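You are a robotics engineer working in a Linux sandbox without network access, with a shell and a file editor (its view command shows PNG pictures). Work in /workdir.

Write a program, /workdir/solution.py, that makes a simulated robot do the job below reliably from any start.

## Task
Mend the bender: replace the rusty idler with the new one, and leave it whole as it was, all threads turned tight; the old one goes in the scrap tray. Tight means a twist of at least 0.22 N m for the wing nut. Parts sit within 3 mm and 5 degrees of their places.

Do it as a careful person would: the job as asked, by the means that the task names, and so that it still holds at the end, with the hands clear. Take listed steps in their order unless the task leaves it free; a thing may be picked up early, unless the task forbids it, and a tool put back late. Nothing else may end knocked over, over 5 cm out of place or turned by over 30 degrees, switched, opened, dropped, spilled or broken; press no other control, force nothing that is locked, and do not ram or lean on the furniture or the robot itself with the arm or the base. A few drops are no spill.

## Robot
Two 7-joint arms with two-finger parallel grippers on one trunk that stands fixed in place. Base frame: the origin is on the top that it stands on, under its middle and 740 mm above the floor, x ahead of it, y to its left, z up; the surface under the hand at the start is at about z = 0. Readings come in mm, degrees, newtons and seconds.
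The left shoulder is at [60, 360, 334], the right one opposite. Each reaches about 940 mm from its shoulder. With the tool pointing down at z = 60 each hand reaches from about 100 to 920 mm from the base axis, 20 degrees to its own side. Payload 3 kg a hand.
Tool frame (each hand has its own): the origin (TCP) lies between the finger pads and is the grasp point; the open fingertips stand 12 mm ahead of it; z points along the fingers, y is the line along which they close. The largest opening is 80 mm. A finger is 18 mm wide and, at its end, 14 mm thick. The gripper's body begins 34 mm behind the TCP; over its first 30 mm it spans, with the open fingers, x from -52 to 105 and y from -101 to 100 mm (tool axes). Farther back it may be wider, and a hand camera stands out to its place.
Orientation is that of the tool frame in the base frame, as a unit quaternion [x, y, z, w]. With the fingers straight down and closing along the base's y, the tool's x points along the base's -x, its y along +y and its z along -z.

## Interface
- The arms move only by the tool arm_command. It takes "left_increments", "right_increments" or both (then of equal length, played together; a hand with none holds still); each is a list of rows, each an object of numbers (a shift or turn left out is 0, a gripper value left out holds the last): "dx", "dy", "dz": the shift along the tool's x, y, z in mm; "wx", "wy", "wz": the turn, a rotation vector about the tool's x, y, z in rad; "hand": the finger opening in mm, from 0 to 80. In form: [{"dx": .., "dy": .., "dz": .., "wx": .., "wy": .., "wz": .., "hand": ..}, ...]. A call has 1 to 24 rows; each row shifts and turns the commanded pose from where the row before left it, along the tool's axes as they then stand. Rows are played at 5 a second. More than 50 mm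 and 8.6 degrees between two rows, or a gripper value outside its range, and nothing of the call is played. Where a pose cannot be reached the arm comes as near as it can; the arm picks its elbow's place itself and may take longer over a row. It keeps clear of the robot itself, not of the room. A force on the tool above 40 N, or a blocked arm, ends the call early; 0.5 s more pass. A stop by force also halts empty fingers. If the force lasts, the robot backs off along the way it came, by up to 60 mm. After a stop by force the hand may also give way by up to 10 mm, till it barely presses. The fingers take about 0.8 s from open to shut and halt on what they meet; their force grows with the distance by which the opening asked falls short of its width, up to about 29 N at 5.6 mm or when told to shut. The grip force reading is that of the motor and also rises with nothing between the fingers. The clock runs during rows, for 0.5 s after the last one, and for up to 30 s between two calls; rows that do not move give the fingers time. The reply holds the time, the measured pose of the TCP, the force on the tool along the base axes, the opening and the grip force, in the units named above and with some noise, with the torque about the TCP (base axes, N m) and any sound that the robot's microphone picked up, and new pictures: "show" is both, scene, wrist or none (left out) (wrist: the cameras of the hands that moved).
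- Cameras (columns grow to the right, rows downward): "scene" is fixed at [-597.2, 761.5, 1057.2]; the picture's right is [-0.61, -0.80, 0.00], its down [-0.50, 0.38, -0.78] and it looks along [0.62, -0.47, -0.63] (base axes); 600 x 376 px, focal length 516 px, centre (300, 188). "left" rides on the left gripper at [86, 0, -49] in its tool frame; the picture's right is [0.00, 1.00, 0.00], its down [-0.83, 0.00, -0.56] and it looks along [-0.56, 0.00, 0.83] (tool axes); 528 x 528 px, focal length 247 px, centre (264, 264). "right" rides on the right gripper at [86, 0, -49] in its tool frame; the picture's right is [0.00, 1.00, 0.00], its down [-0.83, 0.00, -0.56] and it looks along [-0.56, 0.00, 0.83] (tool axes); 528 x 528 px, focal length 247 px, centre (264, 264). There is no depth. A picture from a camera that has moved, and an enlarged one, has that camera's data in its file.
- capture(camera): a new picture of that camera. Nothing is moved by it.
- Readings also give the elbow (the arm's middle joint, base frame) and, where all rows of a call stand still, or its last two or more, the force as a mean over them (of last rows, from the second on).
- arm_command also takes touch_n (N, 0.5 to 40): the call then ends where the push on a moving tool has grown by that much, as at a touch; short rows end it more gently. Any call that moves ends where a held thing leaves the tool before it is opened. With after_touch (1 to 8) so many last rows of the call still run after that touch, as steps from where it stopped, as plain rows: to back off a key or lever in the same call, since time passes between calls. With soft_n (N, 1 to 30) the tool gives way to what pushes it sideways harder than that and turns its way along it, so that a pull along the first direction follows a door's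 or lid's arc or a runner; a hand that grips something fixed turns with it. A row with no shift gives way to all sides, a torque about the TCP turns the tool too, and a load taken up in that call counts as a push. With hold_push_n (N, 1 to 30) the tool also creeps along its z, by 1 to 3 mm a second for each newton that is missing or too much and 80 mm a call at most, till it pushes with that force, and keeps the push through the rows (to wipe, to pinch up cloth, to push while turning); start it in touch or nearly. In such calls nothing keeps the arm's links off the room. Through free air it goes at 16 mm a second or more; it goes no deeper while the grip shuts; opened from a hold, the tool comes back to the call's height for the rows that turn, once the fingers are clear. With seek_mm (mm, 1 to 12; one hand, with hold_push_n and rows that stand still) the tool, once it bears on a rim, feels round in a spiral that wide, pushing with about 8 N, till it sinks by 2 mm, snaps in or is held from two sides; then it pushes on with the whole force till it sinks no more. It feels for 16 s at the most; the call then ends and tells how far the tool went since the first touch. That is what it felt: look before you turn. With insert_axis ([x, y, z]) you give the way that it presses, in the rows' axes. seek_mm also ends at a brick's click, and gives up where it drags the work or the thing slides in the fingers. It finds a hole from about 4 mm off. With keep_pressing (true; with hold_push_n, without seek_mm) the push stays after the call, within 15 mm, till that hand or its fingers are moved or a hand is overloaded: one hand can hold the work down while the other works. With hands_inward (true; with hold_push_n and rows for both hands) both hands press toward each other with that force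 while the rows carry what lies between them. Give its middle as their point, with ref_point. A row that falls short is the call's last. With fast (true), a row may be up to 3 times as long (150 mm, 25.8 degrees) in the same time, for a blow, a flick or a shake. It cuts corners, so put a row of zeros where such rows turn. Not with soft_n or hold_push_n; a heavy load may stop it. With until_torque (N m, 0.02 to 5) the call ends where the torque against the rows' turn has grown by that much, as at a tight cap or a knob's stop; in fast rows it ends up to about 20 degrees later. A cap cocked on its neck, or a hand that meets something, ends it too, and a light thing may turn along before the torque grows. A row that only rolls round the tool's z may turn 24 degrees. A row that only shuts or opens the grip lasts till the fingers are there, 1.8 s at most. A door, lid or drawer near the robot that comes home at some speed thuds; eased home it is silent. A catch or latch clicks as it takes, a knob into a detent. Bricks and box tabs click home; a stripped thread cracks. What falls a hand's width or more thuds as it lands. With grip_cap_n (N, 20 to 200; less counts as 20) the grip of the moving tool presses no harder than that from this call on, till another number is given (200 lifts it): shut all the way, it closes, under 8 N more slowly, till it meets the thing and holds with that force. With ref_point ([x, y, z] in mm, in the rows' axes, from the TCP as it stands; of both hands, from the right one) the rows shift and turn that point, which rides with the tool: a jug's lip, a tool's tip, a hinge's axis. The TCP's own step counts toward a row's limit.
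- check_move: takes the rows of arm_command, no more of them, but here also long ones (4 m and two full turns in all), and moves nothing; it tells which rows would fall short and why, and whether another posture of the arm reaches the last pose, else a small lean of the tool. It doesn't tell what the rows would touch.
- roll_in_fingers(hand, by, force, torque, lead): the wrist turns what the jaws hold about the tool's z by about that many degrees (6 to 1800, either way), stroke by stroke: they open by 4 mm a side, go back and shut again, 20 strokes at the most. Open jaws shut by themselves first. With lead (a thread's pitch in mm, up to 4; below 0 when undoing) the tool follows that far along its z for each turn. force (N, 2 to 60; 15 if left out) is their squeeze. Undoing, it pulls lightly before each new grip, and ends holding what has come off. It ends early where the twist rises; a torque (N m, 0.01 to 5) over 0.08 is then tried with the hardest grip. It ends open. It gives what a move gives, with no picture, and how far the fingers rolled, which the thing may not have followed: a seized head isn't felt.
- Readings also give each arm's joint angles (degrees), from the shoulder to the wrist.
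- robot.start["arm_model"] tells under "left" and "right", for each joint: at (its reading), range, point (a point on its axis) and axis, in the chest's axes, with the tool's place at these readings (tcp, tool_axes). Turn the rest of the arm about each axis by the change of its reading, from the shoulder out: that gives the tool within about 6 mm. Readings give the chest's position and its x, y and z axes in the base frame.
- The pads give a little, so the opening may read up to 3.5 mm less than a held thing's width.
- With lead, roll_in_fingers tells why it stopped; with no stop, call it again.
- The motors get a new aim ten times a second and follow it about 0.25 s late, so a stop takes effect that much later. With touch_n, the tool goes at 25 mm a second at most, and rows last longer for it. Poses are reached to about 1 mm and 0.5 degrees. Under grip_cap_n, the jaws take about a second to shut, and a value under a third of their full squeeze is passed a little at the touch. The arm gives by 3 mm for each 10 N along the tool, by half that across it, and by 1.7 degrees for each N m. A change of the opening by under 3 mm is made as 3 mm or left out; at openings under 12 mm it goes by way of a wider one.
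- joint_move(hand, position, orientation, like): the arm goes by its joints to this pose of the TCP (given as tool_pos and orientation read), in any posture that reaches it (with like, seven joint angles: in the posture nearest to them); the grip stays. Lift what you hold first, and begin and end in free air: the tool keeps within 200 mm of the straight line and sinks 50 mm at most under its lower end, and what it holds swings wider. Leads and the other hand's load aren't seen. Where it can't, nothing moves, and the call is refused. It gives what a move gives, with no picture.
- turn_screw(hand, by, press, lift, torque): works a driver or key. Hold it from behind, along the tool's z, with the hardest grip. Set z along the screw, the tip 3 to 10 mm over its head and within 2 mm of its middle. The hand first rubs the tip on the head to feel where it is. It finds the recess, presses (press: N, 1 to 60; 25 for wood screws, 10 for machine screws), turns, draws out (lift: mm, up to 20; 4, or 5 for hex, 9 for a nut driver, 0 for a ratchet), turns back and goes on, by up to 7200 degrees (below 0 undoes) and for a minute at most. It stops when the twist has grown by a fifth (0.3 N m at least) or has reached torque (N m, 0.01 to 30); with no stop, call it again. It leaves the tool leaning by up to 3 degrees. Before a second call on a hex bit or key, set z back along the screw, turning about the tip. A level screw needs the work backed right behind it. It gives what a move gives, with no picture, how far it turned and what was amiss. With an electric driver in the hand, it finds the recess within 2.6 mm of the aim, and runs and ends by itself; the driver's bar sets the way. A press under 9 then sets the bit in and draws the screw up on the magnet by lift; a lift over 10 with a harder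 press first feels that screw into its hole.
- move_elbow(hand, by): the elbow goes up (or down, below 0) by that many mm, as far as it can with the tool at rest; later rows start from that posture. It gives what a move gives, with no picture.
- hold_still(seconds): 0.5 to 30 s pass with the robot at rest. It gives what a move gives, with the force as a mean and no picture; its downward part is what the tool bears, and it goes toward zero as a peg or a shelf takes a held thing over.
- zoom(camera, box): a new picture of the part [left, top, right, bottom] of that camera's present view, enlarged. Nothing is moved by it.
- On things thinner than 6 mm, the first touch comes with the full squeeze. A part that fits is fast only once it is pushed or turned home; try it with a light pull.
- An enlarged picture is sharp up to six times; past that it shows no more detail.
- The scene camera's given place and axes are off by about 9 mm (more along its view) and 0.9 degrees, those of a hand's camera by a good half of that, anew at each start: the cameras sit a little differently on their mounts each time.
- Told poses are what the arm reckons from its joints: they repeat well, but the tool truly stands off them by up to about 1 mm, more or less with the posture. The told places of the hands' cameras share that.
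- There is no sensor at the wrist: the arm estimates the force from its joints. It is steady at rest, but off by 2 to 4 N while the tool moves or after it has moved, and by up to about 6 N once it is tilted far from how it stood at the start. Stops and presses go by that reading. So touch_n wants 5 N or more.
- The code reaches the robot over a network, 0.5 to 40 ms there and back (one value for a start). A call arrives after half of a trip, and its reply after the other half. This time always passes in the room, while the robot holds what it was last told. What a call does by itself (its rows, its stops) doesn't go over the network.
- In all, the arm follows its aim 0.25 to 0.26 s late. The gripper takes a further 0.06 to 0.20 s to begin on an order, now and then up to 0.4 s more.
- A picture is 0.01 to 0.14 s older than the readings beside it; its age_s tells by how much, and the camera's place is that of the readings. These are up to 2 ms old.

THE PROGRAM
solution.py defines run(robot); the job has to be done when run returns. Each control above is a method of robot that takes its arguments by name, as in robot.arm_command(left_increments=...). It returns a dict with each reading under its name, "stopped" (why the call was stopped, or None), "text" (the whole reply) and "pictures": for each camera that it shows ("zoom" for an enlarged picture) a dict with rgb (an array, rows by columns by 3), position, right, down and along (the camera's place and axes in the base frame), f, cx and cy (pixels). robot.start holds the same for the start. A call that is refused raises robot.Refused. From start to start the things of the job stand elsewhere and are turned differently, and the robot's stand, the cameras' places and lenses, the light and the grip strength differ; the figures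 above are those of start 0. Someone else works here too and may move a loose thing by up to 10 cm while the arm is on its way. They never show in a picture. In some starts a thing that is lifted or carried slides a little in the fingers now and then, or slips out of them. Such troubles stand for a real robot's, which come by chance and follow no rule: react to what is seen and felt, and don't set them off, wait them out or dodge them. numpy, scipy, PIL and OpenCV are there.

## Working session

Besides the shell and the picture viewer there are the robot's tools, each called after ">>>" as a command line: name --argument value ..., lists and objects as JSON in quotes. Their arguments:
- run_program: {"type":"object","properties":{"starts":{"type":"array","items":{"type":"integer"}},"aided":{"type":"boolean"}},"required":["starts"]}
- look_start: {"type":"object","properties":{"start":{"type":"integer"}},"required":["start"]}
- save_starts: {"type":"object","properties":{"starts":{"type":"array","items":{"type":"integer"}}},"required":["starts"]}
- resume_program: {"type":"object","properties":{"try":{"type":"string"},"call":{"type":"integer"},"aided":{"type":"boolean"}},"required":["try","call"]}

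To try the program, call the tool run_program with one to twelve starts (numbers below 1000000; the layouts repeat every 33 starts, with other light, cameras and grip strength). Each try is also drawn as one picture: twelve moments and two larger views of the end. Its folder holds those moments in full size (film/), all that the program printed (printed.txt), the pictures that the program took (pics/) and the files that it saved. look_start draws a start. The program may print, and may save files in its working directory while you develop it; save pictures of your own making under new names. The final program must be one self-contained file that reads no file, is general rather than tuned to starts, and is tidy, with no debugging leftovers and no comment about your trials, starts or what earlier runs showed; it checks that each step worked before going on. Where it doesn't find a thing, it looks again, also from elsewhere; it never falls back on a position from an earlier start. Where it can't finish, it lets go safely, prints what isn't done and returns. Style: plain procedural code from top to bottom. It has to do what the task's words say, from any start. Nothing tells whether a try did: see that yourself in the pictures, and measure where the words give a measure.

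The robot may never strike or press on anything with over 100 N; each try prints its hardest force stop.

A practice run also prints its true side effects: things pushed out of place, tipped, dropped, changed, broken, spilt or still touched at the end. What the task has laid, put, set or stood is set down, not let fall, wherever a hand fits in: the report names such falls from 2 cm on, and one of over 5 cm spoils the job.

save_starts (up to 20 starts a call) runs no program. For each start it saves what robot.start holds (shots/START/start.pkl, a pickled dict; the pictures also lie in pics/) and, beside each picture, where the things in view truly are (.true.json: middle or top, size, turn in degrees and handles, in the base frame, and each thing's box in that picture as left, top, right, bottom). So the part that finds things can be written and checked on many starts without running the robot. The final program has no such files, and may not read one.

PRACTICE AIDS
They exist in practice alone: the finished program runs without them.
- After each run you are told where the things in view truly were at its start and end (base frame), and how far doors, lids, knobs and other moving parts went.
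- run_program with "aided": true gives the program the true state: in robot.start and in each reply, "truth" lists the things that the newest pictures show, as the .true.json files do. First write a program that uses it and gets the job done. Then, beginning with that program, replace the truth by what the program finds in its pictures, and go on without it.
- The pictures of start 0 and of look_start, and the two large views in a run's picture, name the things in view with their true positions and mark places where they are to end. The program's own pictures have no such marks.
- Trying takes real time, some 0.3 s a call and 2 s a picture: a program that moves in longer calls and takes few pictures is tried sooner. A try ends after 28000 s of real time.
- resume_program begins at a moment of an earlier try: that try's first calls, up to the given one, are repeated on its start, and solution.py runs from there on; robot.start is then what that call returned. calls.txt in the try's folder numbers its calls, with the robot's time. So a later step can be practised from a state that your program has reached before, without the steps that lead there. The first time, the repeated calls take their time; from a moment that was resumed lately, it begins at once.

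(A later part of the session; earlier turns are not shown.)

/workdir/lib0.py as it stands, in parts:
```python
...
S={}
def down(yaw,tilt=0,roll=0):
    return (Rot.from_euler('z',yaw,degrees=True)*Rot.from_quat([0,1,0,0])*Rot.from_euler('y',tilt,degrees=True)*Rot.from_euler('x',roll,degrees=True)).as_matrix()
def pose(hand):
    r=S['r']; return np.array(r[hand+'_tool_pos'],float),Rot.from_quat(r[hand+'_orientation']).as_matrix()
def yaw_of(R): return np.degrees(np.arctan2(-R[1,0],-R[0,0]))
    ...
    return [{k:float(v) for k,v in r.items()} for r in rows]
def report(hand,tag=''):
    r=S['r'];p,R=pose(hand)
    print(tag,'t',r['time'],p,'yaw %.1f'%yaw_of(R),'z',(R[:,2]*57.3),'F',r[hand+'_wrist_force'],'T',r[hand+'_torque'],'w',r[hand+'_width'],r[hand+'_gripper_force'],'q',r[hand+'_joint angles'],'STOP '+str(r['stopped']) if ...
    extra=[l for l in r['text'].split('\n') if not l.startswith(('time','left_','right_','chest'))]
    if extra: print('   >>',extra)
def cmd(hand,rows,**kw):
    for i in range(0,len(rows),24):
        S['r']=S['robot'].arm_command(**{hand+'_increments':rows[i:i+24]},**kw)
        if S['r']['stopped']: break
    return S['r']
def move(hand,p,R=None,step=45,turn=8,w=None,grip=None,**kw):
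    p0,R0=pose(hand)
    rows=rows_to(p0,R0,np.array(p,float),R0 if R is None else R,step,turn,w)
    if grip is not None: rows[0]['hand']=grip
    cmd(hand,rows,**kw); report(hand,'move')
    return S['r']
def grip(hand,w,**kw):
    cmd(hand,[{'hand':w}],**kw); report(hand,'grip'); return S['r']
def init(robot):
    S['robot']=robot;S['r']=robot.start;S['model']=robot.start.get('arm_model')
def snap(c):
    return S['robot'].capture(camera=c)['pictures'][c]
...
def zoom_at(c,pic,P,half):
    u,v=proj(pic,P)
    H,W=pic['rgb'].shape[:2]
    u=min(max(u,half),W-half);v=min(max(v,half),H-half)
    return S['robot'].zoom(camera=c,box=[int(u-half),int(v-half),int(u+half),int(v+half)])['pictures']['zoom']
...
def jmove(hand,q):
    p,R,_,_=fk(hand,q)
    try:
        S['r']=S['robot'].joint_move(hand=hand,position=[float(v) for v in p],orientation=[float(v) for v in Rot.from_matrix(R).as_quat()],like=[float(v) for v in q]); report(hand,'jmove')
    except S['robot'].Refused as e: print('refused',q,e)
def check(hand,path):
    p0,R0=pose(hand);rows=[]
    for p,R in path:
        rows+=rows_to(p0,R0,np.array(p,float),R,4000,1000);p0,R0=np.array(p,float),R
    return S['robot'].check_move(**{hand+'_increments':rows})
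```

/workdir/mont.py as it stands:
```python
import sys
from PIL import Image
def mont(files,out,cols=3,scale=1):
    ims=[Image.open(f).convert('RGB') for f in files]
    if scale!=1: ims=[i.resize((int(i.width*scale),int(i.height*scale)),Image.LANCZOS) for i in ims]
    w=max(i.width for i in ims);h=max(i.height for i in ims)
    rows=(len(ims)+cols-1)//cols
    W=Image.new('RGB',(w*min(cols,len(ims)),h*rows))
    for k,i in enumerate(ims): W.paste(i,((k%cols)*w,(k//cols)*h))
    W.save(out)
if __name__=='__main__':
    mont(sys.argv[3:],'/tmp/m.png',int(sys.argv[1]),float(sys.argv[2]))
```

>>> run_program --starts '[16]'

```text
start 16: the program ran to its end; ended at 16 s after 204 calls; force stops 0; side effects: none; picture: runs/007_start16/film.png
truly, at the start (base frame, mm): idler middle [106.0, 192.0, 31.0], turned -90.0 degrees; top plate middle [122.0, 150.0, 57.0], turned -90.0 degrees; crank middle [175.0, 150.0, 100.0], turned 0.0 degrees; wing nut middle [120.0, 242.0, 65.0], turned -90.0 degrees; wing nut middle [120.0, 58.0, 65.0], turned -90.0 degrees; shaft cap middle [137.0, 150.0, 102.0], turned -90.0 degrees; rusty idler middle [106.0, 108.0, 31.0], turned -90.0 degrees; scrap tray top [160.0, -170.0, 4.0], turned -90.0 degrees; rolled hoop middle [460.0, -310.0, 10.0], turned -90.0 degrees; rolled hoop middle [440.0, -150.0, 10.0], turned -90.0 degrees; leaflet middle [385.0, 409.0, 133.0], turned -85.0 degrees; scrap tray middle [160.0, -170.0, 15.0], turned -90.0 degrees
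truly, at the end (base frame, mm): idler middle [106.0, 192.0, 31.0], turned -90.0 degrees; idler middle [105.0, 511.0, 15.0], turned -58.0 degrees; drive roller middle [136.0, 150.0, 59.0], turned -90.0 degrees; top plate middle [122.0, 150.0, 57.0], turned -90.0 degrees; crank middle [175.0, 150.0, 100.0], turned 0.0 degrees; wing nut middle [120.0, 242.0, 65.0], turned -90.0 degrees; wing nut middle [120.0, 58.0, 65.0], turned -90.0 degrees; shaft cap middle [137.0, 150.0, 102.0], turned -90.0 degrees; rusty idler middle [106.0, 108.0, 31.0], turned -90.0 degrees; scrap tray top [160.0, -170.0, 4.0], turned -90.0 degrees; scrap tray middle [160.0, -170.0, 15.0], turned -90.0 degrees; leaflet middle [385.0, 409.0, 133.0], turned -85.0 degrees; rolled hoop middle [440.0, -150.0, 10.0], turned -90.0 degrees
e arm would meet the) 207:206(the arm would meet the)
30 -15 27:206(the arm would meet the) 45:196(the arm would meet the) 60:176(the arm would meet the) 72:152(the arm would meet the) 87:147(the arm would meet the) 102:147(the arm would meet the) 117:144(the arm would meet the) 132:148(the arm would meet the) 147:148(the arm would meet the) 162:157(the arm would meet the) 180:188(the arm would meet the) 207:206(the arm would meet the)
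30 -22 27:206(the arm would meet the) 45:193(the arm would meet the) 60:169(the arm would meet the) 72:146(the arm would meet the) 87:141(the arm would meet the) 102:140(the arm would meet the) 117:137(the arm would meet the) 132:140(the arm would meet the) 147:141(the arm would meet the) 162:149(the arm would meet the) 180:182(the arm would meet the) 207:206(the arm would meet the)
30 -30 27:205(the arm would meet the) 45:188(the arm would meet the) 60:172(the arm would meet the) 72:144(the arm would meet the) 87:133(the arm would meet the) 102:130(the arm would meet the) 117:129(the arm would meet the) 132:132(the arm would meet the) 147:133(the arm would meet the) 162:144(the arm would meet the) 180:177(the arm would meet the) 207:205(the arm would meet the)
30 10 -30:182(the arm would meet the) -15:165(the arm would meet the) 0:191(the arm would meet the) 15:204(the arm would meet the) 30:210(the arm would meet the) 225:201(the arm would meet the) 240:180(the arm would meet the) 255:169(the arm would meet the) 270:191(the arm would meet the) 285:201(the arm would meet the)
30 20 -30:173(the arm would meet the) -15:157(the arm would meet the) 0:183(the arm would meet the) 15:201(the arm would meet the) 30:208(the arm would meet the) 225:194(the arm would meet the) 240:171(the arm would meet the) 255:163(the arm would meet the) 270:179(the arm would meet the) 285:185(the arm would meet the)
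30 30 -30:160(the arm would meet the) -15:148(the arm would meet the) 0:176(the arm would meet the) 15:198(the arm would meet the) 30:207(the arm would meet the) 225:188(the arm would meet the) 240:163(the arm would meet the) 255:154(the arm would meet the) 270:163(the arm would meet the) 285:166(the arm would meet the)
30 40 -30:146(the arm would meet the) -15:148(the arm would meet the) 0:169(the arm would meet the) 15:193(the arm would meet the) 30:205(the arm would meet the) 225:182(the arm would meet the) 240:155(the arm would meet the) 255:143(the arm would meet the) 270:147(the arm would meet the) 285:149(the arm would meet the)
```

```bash
cd /workdir; sed 's/(the arm would meet the)//g' runs/007_start16/printed.txt | cut -c1-260; cat runs/007_start16/calls.txt | head -5 | cut -c1-300
```

```text
jmove t 3.8 [314.1 785.5 234.8] yaw 29.7 z [  0.6  -8.2 -56.7] F [1.1, 0.6, 0.9] T [0.02, 0.04, -0.13] w 79.9 0.0 q [49.8, -5.8, -109.8, 130.2, -1.0, 54.9, -29.1] 
   >> ['head pan, tilt: [21.4, 62.9]']
move t 6.8 [ 248.8 -150.4  299.3] yaw 90.3 z [  0.2   0.1 -57.3] F [0.0, -1.1, -0.8] T [0.2, -0.08, -0.12] w 79.9 0.1 q [39.6, -50.1, 8.4, 165.8, 7.1, 64.0, -48.4] 
   >> ["right joints allow a turn about the tool's z of: [210.0, -220.0]", 'head pan, tilt: [21.4, 62.9]']
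move t 8.7 [201.3 100.1 220.2] yaw 116.8 z [ -0.2  -0.  -57.3] F [2.5, 0.2, -0.8] T [0.16, 0.15, -0.12] w 79.9 0.0 q [48.2, -2.1, 24.7, 139.1, 1.5, 43.0, -45.0] 
   >> ["right joints allow a turn about the tool's z of: [160.0, -160.0]", 'head pan, tilt: [21.4, 62.9]']
76 0 27:208 45:204 60:188 72:166 87:158 102:160 117:158 132:160 147:158 162:174 180:199 207:206
76 -8 27:208 45:199 60:182 72:158 87:152 102:154 117:151 132:154 147:152 162:163 180:193 207:206
76 -15 27:206 45:196 60:176 72:152 87:148 102:148 117:144 132:148 147:148 162:157 180:187 207:206
76 -22 27:206 45:193 60:169 72:147 87:141 102:140 117:137 132:140 147:141 162:149 180:182 207:206
76 -30 27:205 45:188 60:162 72:149 87:135 102:130 117:129 132:132 147:137 162:151 180:176 207:205
76 10 -30:177 -15:165 0:191 15:204 30:208 225:201 240:180 255:166 270:187 285:195
76 20 -30:138 -15:157 0:183 15:201 30:208 225:194 240:171 255:144 270:141 285:149
76 30 -30:140 -15:152 0:176 15:198 30:207 225:188 240:163 255:146 270:132 285:130
76 40 -30:141 -15:154 0:169 15:193 30:205 225:182 240:157 255:147 270:133 285:121
30 0 27:210 45:204 60:188 72:166 87:158 102:160 117:158 132:160 147:160 162:180 180:199 207:206
30 -8 27:209 45:199 60:180 72:158 87:152 102:154 117:151 132:154 147:152 162:163 180:193 207:206
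30 -15 27:206 45:196 60:176 72:152 87:147 102:147 117:144 132:148 147:148 162:157 180:188 207:206
30 -22 27:206 45:193 60:169 72:146 87:141 102:140 117:137 132:140 147:141 162:149 180:182 207:206
30 -30 27:205 45:188 60:172 72:144 87:133 102:130 117:129 132:132 147:133 162:144 180:177 207:205
30 10 -30:182 -15:165 0:191 15:204 30:210 225:201 240:180 255:169 270:191 285:201
30 20 -30:173 -15:157 0:183 15:201 30:208 225:194 240:171 255:163 270:179 285:185
30 30 -30:160 -15:148 0:176 15:198 30:207 225:188 240:163 255:154 270:163 285:166
30 40 -30:146 -15:148 0:169 15:193 30:205 225:182 240:155 255:143 270:147 285:149
1 3.8 s joint_move
2 6.8 s arm_command
3 8.7 s arm_command
4 8.8 s check_move
5 8.8 s check_move
```

View /workdir/runs/007_start16/film.png

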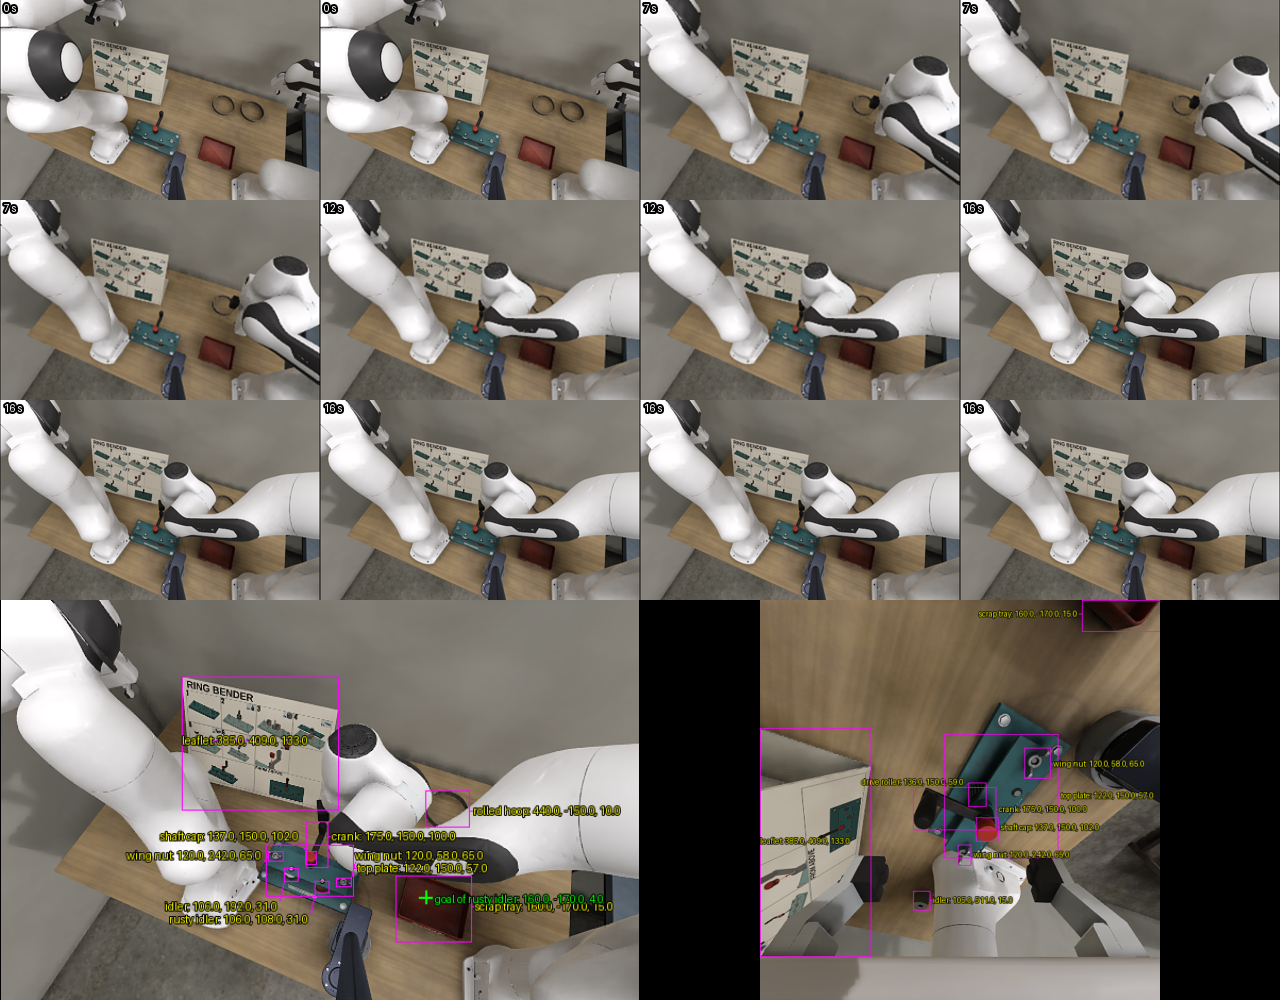

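```bash
cd /workdir; cat >> lib0.py <<'E'
import re
def short(r):
    t=r['text']
    if 'every row' in t: return 0,0,''
    m=re.search(r'\(row (\d+): (.*?); short by ([\d.]+) mm and ([\d.]+)',t)
    return int(m.group(1)),float(m.group(3)),m.group(2)
E
cat > t.py <<'E'
def run(robot):
    init(robot); h='right'
    jmove('left',[62,-5,-120,130,0,55,-30])
    move(h,[250,-150,300],down(90))
    move(h,[200,100,220],down(117),grip=30)
    B=np.array([60,360.]);whys=set()
    for az in (-63,-90,-110,-30,0):
     u=np.array([np.cos(np.radians(az)),np.sin(np.radians(az))])
     for dy in (0,-90,90,-150,150) if az==-63 else (0,-90):
      out=[]
      for z in (15,45,76,85,95,105,115,125,140,160,190,230):
        y=az+180+dy
        R=down(y)
        a=np.r_[B+u*260,z];b=np.r_[B+u*60,z]
        r=check(h,[([220,100,150],down(117+(y-117)/2)),(np.r_[B+u*280,200],R),(a,R),(b,R)])
        k,d,why=short(r);whys.add(why)
        out.append('%d:%s'%(z,'%.0f'%(60+d) if k==4 else 'r%d'%k))
      print(az,dy,' '.join(out))
    print(whys)
E
cat lib0.py t.py > solution.py
```

```text
(no output)
```

>>> run_program --starts '[16]'

```text
start 16: the program ran to its end; ended at 14 s after 159 calls; force stops 1, the hardest at 50 N; side effects: none; picture: runs/008_start16/film.png
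truly, at the start (base frame, mm): idler middle [106.0, 192.0, 31.0], turned -90.0 degrees; top plate middle [122.0, 150.0, 57.0], turned -90.0 degrees; crank middle [175.0, 150.0, 100.0], turned 0.0 degrees; wing nut middle [120.0, 242.0, 65.0], turned -90.0 degrees; wing nut middle [120.0, 58.0, 65.0], turned -90.0 degrees; shaft cap middle [137.0, 150.0, 102.0], turned -90.0 degrees; rusty idler middle [106.0, 108.0, 31.0], turned -90.0 degrees; scrap tray top [160.0, -170.0, 4.0], turned -90.0 degrees; rolled hoop middle [460.0, -310.0, 10.0], turned -90.0 degrees; rolled hoop middle [440.0, -150.0, 10.0], turned -90.0 degrees; leaflet middle [385.0, 409.0, 133.0], turned -85.0 degrees; scrap tray middle [160.0, -170.0, 15.0], turned -90.0 degrees
truly, at the end (base frame, mm): idler middle [106.0, 192.0, 31.0], turned -90.0 degrees; idler middle [105.0, 511.0, 15.0], turned -58.0 degrees; drive roller middle [136.0, 150.0, 59.0], turned -90.0 degrees; top plate middle [122.0, 150.0, 57.0], turned -90.0 degrees; crank middle [175.0, 150.0, 100.0], turned 0.0 degrees; wing nut middle [120.0, 242.0, 65.0], turned -90.0 degrees; wing nut middle [120.0, 58.0, 65.0], turned -90.0 degrees; shaft cap middle [137.0, 150.0, 102.0], turned -90.0 degrees; rusty idler middle [106.0, 108.0, 31.0], turned -90.0 degrees; scrap tray top [160.0, -170.0, 4.0], turned -90.0 degrees; leaflet middle [375.0, 412.0, 133.0], turned -85.0 degrees; scrap tray middle [160.0, -170.0, 15.0], turned -90.0 degrees; rolled hoop middle [440.0, -150.0, 10.0], turned -90.0 degrees
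jmove t 2.9 [400.5 694.2 262.7] yaw 18.8 z [  3.1 -16.  -54.9] F [1.5, 2.7, 0.9] T [-0.26, 0.07, -0.1] w 79.9 0.0 q [34.8, -12.6, -81.7, 130.2, 1.1, 61.2, -27.0] STOP stopped (left hand): the force on the tool passed its limit at 50 N (the readings are from after the stop); the commanded pose is now the measured one
   >> ['head pan, tilt: [21.4, 62.9]', 'stops so far: 1, the hardest at 50 N', 'stopped (left hand): the force on the tool passed its limit at 50 N (the readings are from after the stop); the commanded pose is now the measured one']
move t 5.9 [ 249.3 -149.9  299.8] yaw 90.1 z [  0.1   0.1 -57.3] F [1.0, -0.9, 1.2] T [0.17, 0.16, -0.04] w 79.9 0.0 q [39.6, -49.9, 8.4, 165.6, 7.2, 64.1, -48.2] 
   >> ["right joints allow a turn about the tool's z of: [210.0, -220.0]", 'head pan, tilt: [21.4, 62.9]', 'stops so far: 1, the hardest at 50 N']
move t 8.3 [201.4  98.7 220. ] yaw 116.8 z [  0.1  -0.1 -57.3] F [1.2, -1.0, 0.2] T [0.15, 0.11, -0.09] w 29.8 0.1 q [48.2, -2.3, 24.8, 139.3, 1.3, 42.9, -44.8] 
   >> ["right joints allow a turn about the tool's z of: [160.0, -160.0]", 'head pan, tilt: [21.4, 62.9]', 'stops so far: 1, the hardest at 50 N']
-63 0 15:158 45:158 76:158 85:158 95:158 105:158 115:131 125:131 140:133 160:133 190:133 230:133
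-63 -90 15:210 45:210 76:208 85:208 95:206 105:206 115:199 125:171 140:170 160:165 190:171 230:188
-63 90 15:206 45:206 76:206 85:206 95:206 105:206 115:199 125:170 140:170 160:165 190:175 230:185
-63 -150 15:194 45:194 76:194 85:191 95:188 105:154 115:154 125:151 140:146 160:138 190:132 230:182
-63 150 15:198 45:198 76:198 85:194 95:190 105:155 115:155 125:154 140:151 160:148 190:168 230:179
-90 0 15:r3 45:r3 76:r3 85:r3 95:r3 105:r3 115:r3 125:r3 140:r3 160:r3 190:r3 230:173
-90 -90 15:r3 45:r3 76:r3 85:r3 95:r3 105:r3 115:r3 125:r3 140:r3 160:r3 190:r3 230:226
-110 0 15:r2 45:r2 76:r2 85:r2 95:r2 105:r2 115:r2 125:r2 140:r2 160:r2 190:r2 230:r2
-110 -90 15:r2 45:r2 76:r2 85:r2 95:r2 105:r2 115:r2 125:r2 140:r2 160:r2 190:r2 230:r2
-30 0 15:157 45:157 76:157 85:157 95:157 105:157 115:130 125:135 140:137 160:120 190:129 230:128
-30 -90 15:210 45:210 76:207 85:207 95:206 105:206 115:199 125:171 140:170 160:167 190:170 230:175
0 0 15:155 45:155 76:158 85:164 95:170 105:160 115:150 125:150 140:149 160:150 190:170 230:154
0 -90 15:208 45:208 76:205 85:205 95:204 105:204 115:196 125:183 140:184 160:183 190:193 230:198
{'the arm would meet the other arm', "the arm would meet the robot's body"}
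```

```bash
cd /workdir
cat >> lib0.py <<'E'
def truth(*names):
    for t in S['r'].get('truth',[]):
        if any(n in t['name'] for n in names): print('      T',t['name'],t.get('centre'),t['yaw'],t.get('tilt'),t.get('foot_top_z'))
def shot(h,P,half=45):
    p=snap(h); return zoom_at(h,p,P,half)
E
cat > t.py <<'E'
def run(robot):
    init(robot); h='right'
    C=np.array([170,0,0.])
    move('left',[500,300,400]); move('left',[350,560,420])
    move(h,[330,-150,300],down(90))
    move(h,C+[16,-10,170],down(90))
    shot(h,C+[16,0,95],60)
    move(h,C+[30,0,170],down(135))
    move(h,C+[16.5,0,135],down(135),grip=50)
    shot(h,C+[16,0,95],60)
    move(h,C+[16.5,0,106],down(135),step=15)
    grip(h,0)
    p,R=pose(h)
    for i in range(6):
        cmd(h,[{'dz':-2.5}]);report(h,'pull')
    move(h,p+[0,0,50])
    shot(h,pose(h)[0],60);truth('cap','crank','drive')
    shot(h,C+[16,0,95],45)
    move(h,C+[80,-150,150],down(135))
    move(h,C+[80,-150,25],down(135))
    move(h,C+[80,-150,8],down(135),touch_n=6)
    grip(h,50)
    move(h,C+[80,-150,70],down(135));shot(h,C+[80,-150,10],45);truth('cap')
    move(h,C+[80,-150,180],down(135))
    move(h,C+[16,-30,170],down(90))
    shot(h,C+[16,0,95],45)
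    move(h,C+[16,30,150],down(90))
    shot(h,C+[16,0,95],45)
E
cat lib0.py t.py > solution.py
```

```text
(no output)
```

>>> run_program --starts '[17]' --aided true

```text
start 17: the program ran to its end; ended at 33 s after 37 calls; force stops 0; side effects: none; picture: runs/009_start17/film.png
truly, at the start (base frame, mm): idler middle [156.0, 42.0, 31.0], turned -90.0 degrees; idler middle [102.0, 223.0, 15.0], turned -9.0 degrees; top plate middle [172.0, 0.0, 57.0], turned -90.0 degrees; crank middle [225.0, 0.0, 100.0], turned 0.0 degrees; shaft cap middle [187.0, 0.0, 102.0], turned -90.0 degrees; rusty idler middle [156.0, -42.0, 31.0], turned -90.0 degrees; scrap tray top [210.0, -320.0, 4.0], turned -90.0 degrees; leaflet middle [458.0, 242.0, 133.0], turned -105.0 degrees; rolled hoop middle [490.0, -300.0, 10.0], turned -90.0 degrees; rolled hoop middle [510.0, -460.0, 10.0], turned -90.0 degrees
truly, at the end (base frame, mm): idler middle [156.0, 42.0, 31.0], turned -90.0 degrees; idler middle [102.0, 223.0, 15.0], turned -9.0 degrees; drive roller middle [186.0, 0.0, 59.0], turned -90.0 degrees; top plate middle [172.0, 0.0, 57.0], turned -90.0 degrees; crank middle [226.0, 0.0, 100.0], turned 0.0 degrees; wing nut middle [170.0, 92.0, 65.0], turned -90.0 degrees; wing nut middle [170.0, -92.0, 65.0], turned -90.0 degrees; rusty idler middle [156.0, -42.0, 31.0], turned -90.0 degrees; scrap tray top [210.0, -320.0, 4.0], turned -90.0 degrees; leaflet middle [458.0, 242.0, 133.0], turned -105.0 degrees; scrap tray middle [210.0, -320.0, 15.0], turned -90.0 degrees
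 0.0, 59.0] -90.0 1 [16.0, 102.0]
      T crank [226.0, 0.0, 100.0] 0.0 2 [64.0, 136.0]
      T shaft cap [187.0, 1.0, 153.0] -90.0 1 [143.0, 163.0]
move t 23.6 [ 250.5 -149.6  150.1] yaw 134.9 z [ -0.3  -0.1 -57.3] F [-2.1, 1.4, -0.9] T [-0.18, -0.2, 0.02] w 24.5 32.9 q [9.1, -34.1, 52.8, 173.6, 46.0, 38.5, -117.4] 
   >> ["right joints allow a turn about the tool's z of: [250.0, -90.0]"]
move t 25.4 [ 250.1 -150.7   24.3] yaw 135.1 z [  0.3  -0.1 -57.3] F [-2.3, 0.0, -0.5] T [0.06, -0.29, 0.05] w 24.5 33.4 q [-40.7, -42.3, 116.8, 163.0, 96.9, 36.9, -150.2] 
   >> ["right joints allow a turn about the tool's z of: [270.0, -60.0]"]
move t 26.7 [ 250.4 -150.3   13. ] yaw 135.0 z [ -0.    0.3 -57.3] F [-2.5, 0.2, -0.6] T [0.01, -0.29, -0.05] w 24.5 33.0 q [-43.4, -44.4, 119.8, 161.7, 100.2, 38.1, -152.4] STOP stopped in row 1 (right hand): the force on the tool changed by as much as was asked; the commanded pose now lies on the row's line, as far along as the tool got
   >> ["right joints allow a turn about the tool's z of: [270.0, -50.0]", "stopped in row 1 (right hand): the force on the tool changed by as much as was asked; the commanded pose now lies on the row's line, as far along as the tool got"]
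grip t 27.8 [ 250.5 -150.3   12.9] yaw 135.0 z [ -0.    0.3 -57.3] F [-2.5, 0.2, -0.5] T [0.01, -0.28, -0.06] w 49.6 0.0 q [-43.4, -44.4, 119.8, 161.7, 100.2, 38.1, -152.4] 
   >> ["right joints allow a turn about the tool's z of: [270.0, -50.0]"]
move t 28.8 [ 249.9 -149.3   70.1] yaw 135.0 z [  0.4  -0.  -57.3] F [-0.3, 0.0, -1.4] T [0.06, -0.01, -0.11] w 49.6 0.1 q [-26.8, -35.8, 99.5, 167.7, 82.2, 35.4, -140.6] 
   >> ["right joints allow a turn about the tool's z of: [260.0, -100.0]"]
      T shaft cap [250.0, -150.0, 10.0] -90.0 0 [0.0, 19.0]
move t 30.2 [ 250.8 -149.9  179.6] yaw 135.0 z [ -0.3  -0.  -57.3] F [-0.5, -0.4, -3.0] T [0.02, -0.12, 0.04] w 49.6 0.0 q [-1.2, -54.0, 62.9, 171.0, 57.8, 58.8, -126.8] 
   >> ["right joints allow a turn about the tool's z of: [250.0, -100.0]"]
move t 31.9 [185.2 -29.5 169.6] yaw 90.2 z [  0.   -0.3 -57.3] F [0.3, -1.3, -3.1] T [0.14, -0.16, 0.04] w 49.6 0.0 q [-1.6, -58.9, 79.5, 157.8, 67.7, 65.4, -67.3] 
   >> ["right joints allow a turn about the tool's z of: [40.0, -170.0]"]
move t 33.3 [186.   29.4 151. ] yaw 90.2 z [ -0.2   0.1 -57.3] F [-1.2, -0.8, 0.6] T [0.07, -0.26, 0.08] w 49.6 0.0 q [-10.3, -39.1, 88.8, 149.9, 57.8, 48.4, -58.4] 
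   >> ["right joints allow a turn about the tool's z of: [10.0, -180.0]"]
```

```bash
cd /workdir; d=$(ls -d runs/*/ | tail -1); grep -v "joints allow" $d/printed.txt | cut -c1-200 ; python3 mont.py 3 1 $d/pics/*zoom.png
```

```text
move t 2.5 [500.7 299.4 400.5] yaw -0.0 z [ -0.1   0.  -57.3] F [2.2, -0.3, 0.0] T [-0.03, 0.22, -0.06] w 79.9 0.0 q [12.2, -20.3, -3.9, 129.9, -1.4, 70.5, 9.1] 
move t 4.4 [348.7 559.7 419.5] yaw -0.1 z [ -0.   -0.3 -57.3] F [2.0, -1.8, 1.7] T [0.1, 0.17, -0.06] w 79.9 0.0 q [-2.2, -42.6, -25.0, 140.5, -16.6, 79.8, -18.2] 
move t 7.3 [ 329.5 -150.   299.3] yaw 90.2 z [  0.2   0.  -57.3] F [-1.1, -0.6, -1.3] T [0.04, -0.33, -0.08] w 79.9 0.1 q [30.5, -35.7, 7.4, 157.4, 4.9, 58.1, -56.2] 
move t 9.0 [186.4 -10.2 170.3] yaw 89.7 z [ -0.   -0.2 -57.3] F [-0.1, 1.0, -0.4] T [0.0, -0.08, 0.02] w 79.9 0.2 q [42.3, -14.2, 30.5, 160.4, 13.2, 32.8, -28.9] 
move t 10.7 [200.1   0.2 170.6] yaw 135.3 z [ -0.1   0.3 -57.3] F [-2.5, 1.2, -1.9] T [-0.06, -0.29, -0.03] w 79.9 0.1 q [47.1, -11.1, 23.1, 158.2, 8.7, 32.0, -72.8] 
move t 11.9 [185.9   0.  135.6] yaw 134.8 z [  0.2  -0.1 -57.3] F [0.6, -0.3, -0.2] T [0.08, 0.1, 0.06] w 50.0 0.0 q [46.4, -5.2, 25.4, 159.6, 4.8, 25.1, -67.4] 
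move t 12.9 [187.1  -0.4 105.2] yaw 134.8 z [ -0.2   0.2 -57.3] F [-3.0, 1.6, -1.6] T [-0.13, -0.4, 0.01] w 50.0 0.1 q [44.9, 1.5, 25.3, 159.6, -1.2, 19.0, -63.5] 
grip t 15.2 [187.5  -0.1 105.3] yaw 134.8 z [ -0.4   0.  -57.3] F [-4.1, 0.6, -2.0] T [-0.06, -0.2, 0.02] w 24.5 32.8 q [44.8, 1.5, 25.3, 159.5, -0.9, 19.2, -63.8] 
pull t 15.9 [187.3  -0.2 105.6] yaw 134.8 z [ -0.3  -0.  -57.3] F [-3.5, -0.6, -6.3] T [0.01, -0.14, 0.03] w 24.5 33.0 q [44.8, 1.3, 25.3, 159.5, -0.8, 19.3, -63.8] 
pull t 17.4 [187.1   0.1 110.6] yaw 134.8 z [ -0.2   0.2 -57.3] F [-0.7, 0.4, -2.4] T [-0.05, -0.28, -0.02] w 24.5 32.4 q [44.9, 0.3, 25.5, 159.6, 0.3, 20.0, -64.6] 
pull t 18.1 [187.1  -0.1 112.4] yaw 134.8 z [ -0.2   0.2 -57.3] F [-0.7, 1.8, -1.1] T [-0.19, -0.18, -0.01] w 24.5 33.2 q [45.0, -0.2, 25.6, 159.7, 0.9, 20.4, -65.0] 
pull t 18.8 [187.1  -0.1 114.9] yaw 134.8 z [ -0.2   0.2 -57.3] F [-1.6, 0.3, -3.9] T [0.02, -0.13, -0.03] w 24.5 33.1 q [45.1, -0.7, 25.7, 159.7, 1.5, 20.8, -65.4] 
pull t 19.5 [187.   -0.  117.5] yaw 134.8 z [ -0.2   0.2 -57.3] F [-2.2, 0.6, -2.6] T [0.02, -0.32, 0.02] w 24.5 32.9 q [45.2, -1.3, 25.7, 159.7, 2.2, 21.3, -65.9] 
pull t 20.2 [187.1  -0.5 119.7] yaw 134.8 z [ -0.2   0.2 -57.3] F [-2.6, 0.3, -2.8] T [0.09, -0.44, -0.06] w 24.5 33.1 q [45.3, -1.8, 25.8, 159.7, 2.8, 21.9, -66.3] 
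move t 21.7 [187.7   0.8 156.7] yaw 134.8 z [ -0.2   0.2 -57.3] F [-2.1, 0.0, -3.8] T [-0.07, -0.34, -0.07] w 24.5 33.4 q [46.7, -9.2, 25.4, 159.2, 8.6, 29.3, -70.4] 
      T drive roller [186.0, 0.0, 59.0] -90.0 1 [16.0, 102.0]
      T crank [226.0, 0.0, 100.0] 0.0 2 [64.0, 136.0]
      T shaft cap [187.0, 1.0, 153.0] -90.0 1 [143.0, 163.0]
move t 23.6 [ 250.5 -149.6  150.1] yaw 134.9 z [ -0.3  -0.1 -57.3] F [-2.1, 1.4, -0.9] T [-0.18, -0.2, 0.02] w 24.5 32.9 q [9.1, -34.1, 52.8, 173.6, 46.0, 38.5, -117.4] 
move t 25.4 [ 250.1 -150.7   24.3] yaw 135.1 z [  0.3  -0.1 -57.3] F [-2.3, 0.0, -0.5] T [0.06, -0.29, 0.05] w 24.5 33.4 q [-40.7, -42.3, 116.8, 163.0, 96.9, 36.9, -150.2] 
move t 26.7 [ 250.4 -150.3   13. ] yaw 135.0 z [ -0.    0.3 -57.3] F [-2.5, 0.2, -0.6] T [0.01, -0.29, -0.05] w 24.5 33.0 q [-43.4, -44.4, 119.8, 161.7, 100.2, 38.1, -152.4] STOP stopped in row 1 (rig
grip t 27.8 [ 250.5 -150.3   12.9] yaw 135.0 z [ -0.    0.3 -57.3] F [-2.5, 0.2, -0.5] T [0.01, -0.28, -0.06] w 49.6 0.0 q [-43.4, -44.4, 119.8, 161.7, 100.2, 38.1, -152.4] 
move t 28.8 [ 249.9 -149.3   70.1] yaw 135.0 z [  0.4  -0.  -57.3] F [-0.3, 0.0, -1.4] T [0.06, -0.01, -0.11] w 49.6 0.1 q [-26.8, -35.8, 99.5, 167.7, 82.2, 35.4, -140.6] 
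      T shaft cap [250.0, -150.0, 10.0] -90.0 0 [0.0, 19.0]
move t 30.2 [ 250.8 -149.9  179.6] yaw 135.0 z [ -0.3  -0.  -57.3] F [-0.5, -0.4, -3.0] T [0.02, -0.12, 0.04] w 49.6 0.0 q [-1.2, -54.0, 62.9, 171.0, 57.8, 58.8, -126.8] 
move t 31.9 [185.2 -29.5 169.6] yaw 90.2 z [  0.   -0.3 -57.3] F [0.3, -1.3, -3.1] T [0.14, -0.16, 0.04] w 49.6 0.0 q [-1.6, -58.9, 79.5, 157.8, 67.7, 65.4, -67.3] 
move t 33.3 [186.   29.4 151. ] yaw 90.2 z [ -0.2   0.1 -57.3] F [-1.2, -0.8, 0.6] T [0.07, -0.26, 0.08] w 49.6 0.0 q [-10.3, -39.1, 88.8, 149.9, 57.8, 48.4, -58.4] 
```

View /tmp/m.png

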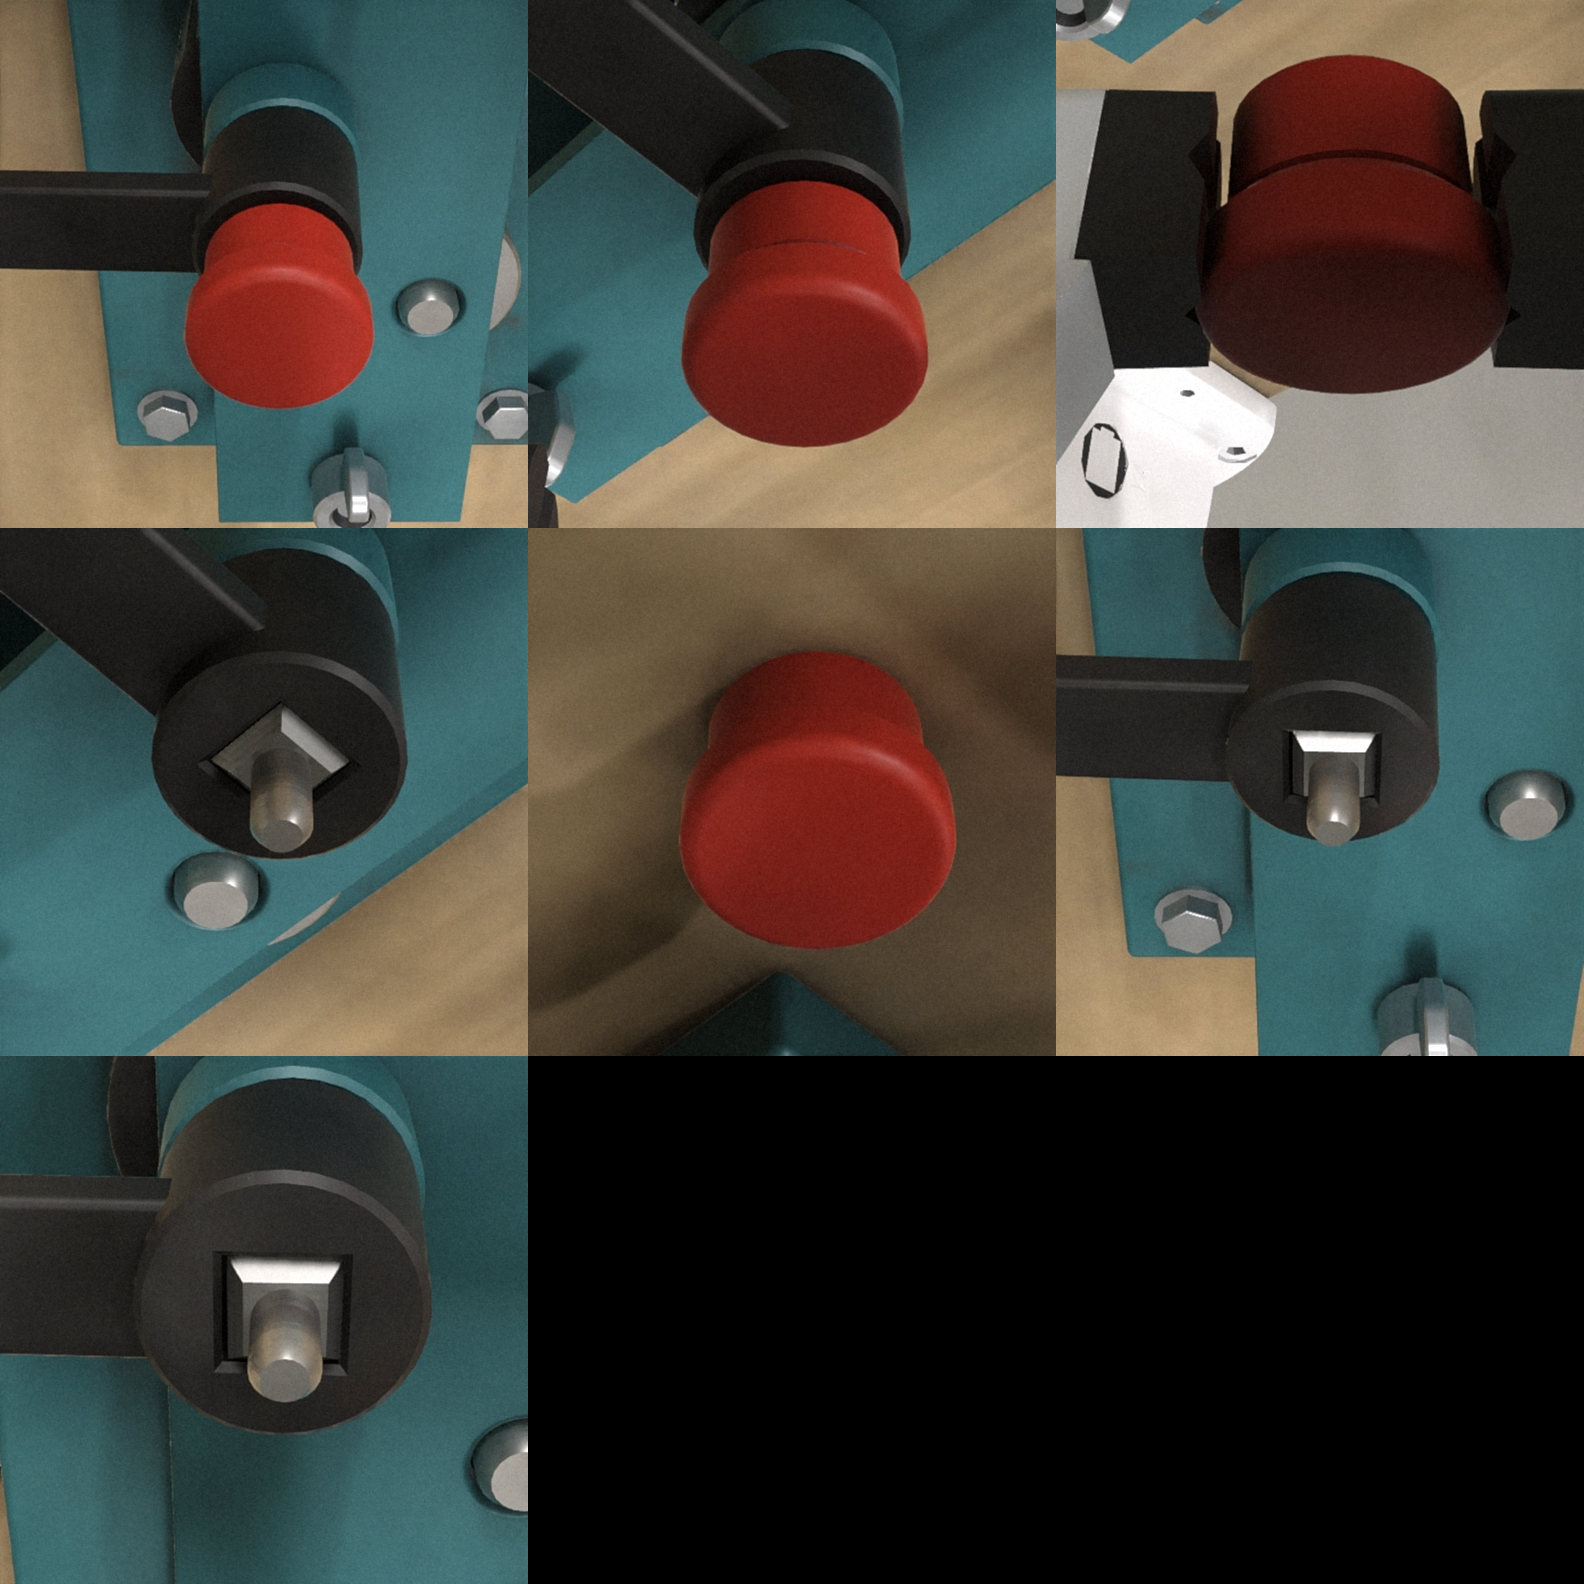

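```bash
cd /workdir; python3 - <<'E'
s=open('lib0.py').read()
a=s.index('def report');b=s.index('def cmd')
s=s[:a]+'''def log(*a):
    with open('log.txt','a') as f: print(*a,file=f)
def report(hand,tag=''):
    r=S['r'];p,R=pose(hand)
    extra=[l[:90] for l in r['text'].split('\\n') if not l.startswith(('time','left','right','chest','head pan','stopped','stops so far'))]
    log(tag,'%.0f'%r['time'],p,'yaw %.1f'%yaw_of(R),'F',*r[hand+'_wrist_force'],'T',*r[hand+'_torque'],'w',r[hand+'_width'],('q',[round(v) for v in r[hand+'_joint angles']]) if S.get('q') else '','STOP '+str(r['stopped'])[8:75] if r['stopped'] else '',extra or '')
'''+s[b:]
s=s.replace("print('      T'","log('      T'")
open('lib0.py','w').write(s)
E
cat > t.py <<'E'
def run(robot):
    init(robot); h='right'
    C=np.array([170,0,0.])
    move('left',[500,300,400]); move('left',[350,560,420])
    move(h,[400,-150,300],down(90))
    move(h,C+[30,0,170],down(135))
    move(h,C+[16.5,0,135],down(135),grip=50)
    move(h,C+[16.5,0,106],down(135),step=15)
    grip(h,0)
    move(h,C+[16.5,0,125],step=4)
    move(h,C+[16.5,0,170])
    move(h,C+[200,-170,170],down(135))
    move(h,C+[200,-170,25],down(135))
    move(h,C+[200,-170,8],down(135),touch_n=6)
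    grip(h,50)
    move(h,C+[200,-170,170],down(135))
    move(h,C+[16,0,170],down(0))
    move(h,C+[16,0,120],down(0));shot(h,C+[40,0,80],90)
    move(h,C+[16,0,84],down(0),step=15)
    grip(h,0);shot(h,C+[40,0,80],90);truth('crank','drive')
    move(h,C+[16,0,130],step=4);shot(h,C+[16,0,100],90);truth('crank','drive')
    move(h,C+[16,0,170])
    move(h,C+[110,-70,170])
    move(h,C+[110,-70,30])
    move(h,C+[110,-70,10],touch_n=6);truth('crank')
    grip(h,50)
    move(h,C+[110,-70,100]);shot(h,C+[150,-70,20],90);truth('crank')
    move(h,C+[110,-70,170])
    move(h,C+[0,92,170],down(90))
    move(h,C+[0,92,100],down(90));shot(h,C+[0,92,65],45)
    move(h,C+[0,92,110],down(180));shot(h,C+[0,92,65],45)
    move(h,C+[20,92,80],down(180,-20),grip=80);shot(h,C+[0,92,65],45)
    move(h,C+[0,92,110],down(180))
    move(h,C+[0,92,110],down(90))
    move(h,C+[0,92,72],down(90),grip=50,step=15)
    grip(h,0);shot(h,C+[0,92,65],60);truth('nut')
E
cat lib0.py t.py > solution.py; cat > last.sh <<'E'
#!/bin/bash
# usage: last.sh [cols scale]  -> prints log, montage of zooms
d=$(ls -d /workdir/runs/*/ | tail -1); echo $d
[ -f $d/log.txt ] && cat $d/log.txt | cut -c1-220
ls $d/pics/*zoom.png >/dev/null 2>&1 && python3 /workdir/mont.py ${1:-4} ${2:-0.8} $d/pics/*zoom.png
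E
chmod +x last.sh
```

```text
(no output)
```

>>> run_program --starts '[17]' --aided true

```text
start 17: the program ran to its end; ended at 55 s after 50 calls; force stops 0; side effects: rr nut0 is still touched; picture: runs/010_start17/film.png
truly, at the start (base frame, mm): idler middle [156.0, 42.0, 31.0], turned -90.0 degrees; idler middle [102.0, 223.0, 15.0], turned -9.0 degrees; top plate middle [172.0, 0.0, 57.0], turned -90.0 degrees; crank middle [225.0, 0.0, 100.0], turned 0.0 degrees; shaft cap middle [187.0, 0.0, 102.0], turned -90.0 degrees; rusty idler middle [156.0, -42.0, 31.0], turned -90.0 degrees; scrap tray top [210.0, -320.0, 4.0], turned -90.0 degrees; leaflet middle [458.0, 242.0, 133.0], turned -105.0 degrees; rolled hoop middle [490.0, -300.0, 10.0], turned -90.0 degrees; rolled hoop middle [510.0, -460.0, 10.0], turned -90.0 degrees
truly, at the end (base frame, mm): idler middle [156.0, 42.0, 31.0], turned -90.0 degrees; idler middle [102.0, 223.0, 15.0], turned -9.0 degrees; drive roller middle [186.0, 0.0, 59.0], turned -90.0 degrees; top plate middle [172.0, 0.0, 57.0], turned -90.0 degrees; wing nut middle [170.0, 92.0, 65.0], turned -90.0 degrees; rusty idler middle [156.0, -42.0, 31.0], turned -90.0 degrees; scrap tray top [210.0, -320.0, 4.0], turned -90.0 degrees; leaflet middle [458.0, 242.0, 133.0], turned -105.0 degrees; scrap tray middle [210.0, -320.0, 15.0], turned -90.0 degrees
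```

```bash
cd /workdir; ./last.sh | tail -32; tail -1 $(ls -d /workdir/runs/*/ | tail -1)/calls.txt
```

```text
move 17 [ 370.  -170.8  170.2] yaw 134.7 F -2.6 1.8 -1.2 T -0.17 -0.28 0.08 w 24.8   
move 18 [ 370.3 -170.4   25.2] yaw 135.3 F -2.8 0.1 -0.1 T -0.05 -0.29 0.07 w 24.8   
move 20 [ 370.  -169.9   13.7] yaw 134.7 F -1.4 1.0 1.1 T -0.12 -0.31 0.09 w 24.8  STOP in row 1 (right hand): the force on the tool changed by as much as  
grip 21 [ 370.  -169.9   13.7] yaw 134.7 F -1.5 1.1 0.4 T -0.12 -0.29 0.09 w 49.6   
move 22 [ 369.6 -169.4  169.8] yaw 135.3 F -1.2 0.2 -5.2 T 0.0 -0.21 -0.03 w 49.6   
move 26 [186.6   0.9 170. ] yaw -0.3 F -1.2 -0.3 -2.1 T 0.13 -0.01 -0.12 w 49.6   
move 27 [186.3   0.4 120.2] yaw -0.0 F -2.3 1.6 1.4 T -0.13 -0.32 0.06 w 49.6   
move 28 [185.6  -0.2  83.1] yaw -0.0 F -1.3 -0.8 -1.1 T 0.05 -0.24 -0.09 w 49.6   
grip 29 [185.8  -0.3  83.7] yaw -0.0 F -2.0 -1.0 -1.3 T 0.06 -0.48 -0.07 w 25.8   
      T drive roller [186.0, 0.0, 59.0] -90.0 1 [16.0, 102.0]
      T crank [226.0, -1.0, 101.0] 0.0 2 [65.0, 137.0]
move 32 [185.4  -0.7 130.4] yaw -0.0 F 0.1 0.2 -6.0 T 0.05 -0.15 0.04 w 25.8   
      T drive roller [186.0, 0.0, 59.0] -90.0 0 [16.0, 102.0]
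      T crank [225.0, -1.0, 148.0] 0.0 2 [111.0, 184.0]
move 33 [186.3   0.3 170. ] yaw 0.1 F -0.9 0.1 -2.9 T 0.04 -0.11 -0.03 w 25.8   
move 34 [280.7 -70.7 170.5] yaw 0.2 F -3.2 2.6 -3.1 T -0.29 -0.26 -0.04 w 25.8   
move 35 [279.3 -69.3  29.9] yaw 0.2 F -4.0 0.4 -3.3 T -0.21 -0.34 -0.05 w 25.8   
move 37 [279.9 -69.4  15.5] yaw 0.2 F -1.3 1.9 -1.6 T -0.07 -0.16 -0.11 w 25.8  STOP in row 1 (right hand): the force on the tool changed by as much as  
      T crank [320.0, -70.0, 33.0] 0.0 2 [-3.0, 69.0]
grip 38 [279.9 -69.3  15.4] yaw 0.2 F -1.4 1.5 -2.1 T -0.07 -0.22 -0.09 w 50.0   
move 39 [280.1 -70.2 100.2] yaw 0.2 F -2.0 -0.2 -0.3 T 0.16 -0.29 -0.01 w 50.0   
      T crank [321.0, -70.0, 30.0] 0.0 9 [-12.0, 71.0]
move 40 [279.7 -70.2 169.3] yaw 0.2 F -1.9 0.0 -3.8 T 0.01 -0.27 0.0 w 50.0   
move 43 [170.2  92.5 170.6] yaw 90.0 F -0.8 -0.8 -2.1 T 0.28 -0.19 0.07 w 50.0   
move 44 [170.6  92.5 100.4] yaw 89.9 F -1.0 0.7 0.1 T -0.11 -0.26 -0.07 w 50.0   
move 47 [169.4  91.6 109.4] yaw -179.5 F -0.8 0.6 -0.9 T 0.02 -0.18 -0.04 w 50.0   
move 48 [189.7  92.7  80.4] yaw 179.9 F -1.7 1.6 -1.1 T -0.16 -0.19 -0.18 w 79.9   
move 49 [170.2  91.2 110.5] yaw 179.4 F -1.1 0.9 -2.0 T -0.05 0.02 0.07 w 79.9   
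move 52 [170.2  92.  109.1] yaw 90.3 F -0.5 0.5 -0.9 T -0.09 -0.19 0.01 w 79.9   
move 53 [170.4  92.2  72.4] yaw 90.2 F -0.1 1.4 -0.8 T -0.05 0.05 -0.05 w 50.0   
grip 55 [170.3  92.1  72.4] yaw 90.2 F -1.3 1.2 0.5 T -0.07 0.12 -0.06 w 15.3   
      T wing nut [170.0, 92.0, 65.0] -90.0 0 [53.0, 77.0]
50 55.1 s zoom
```

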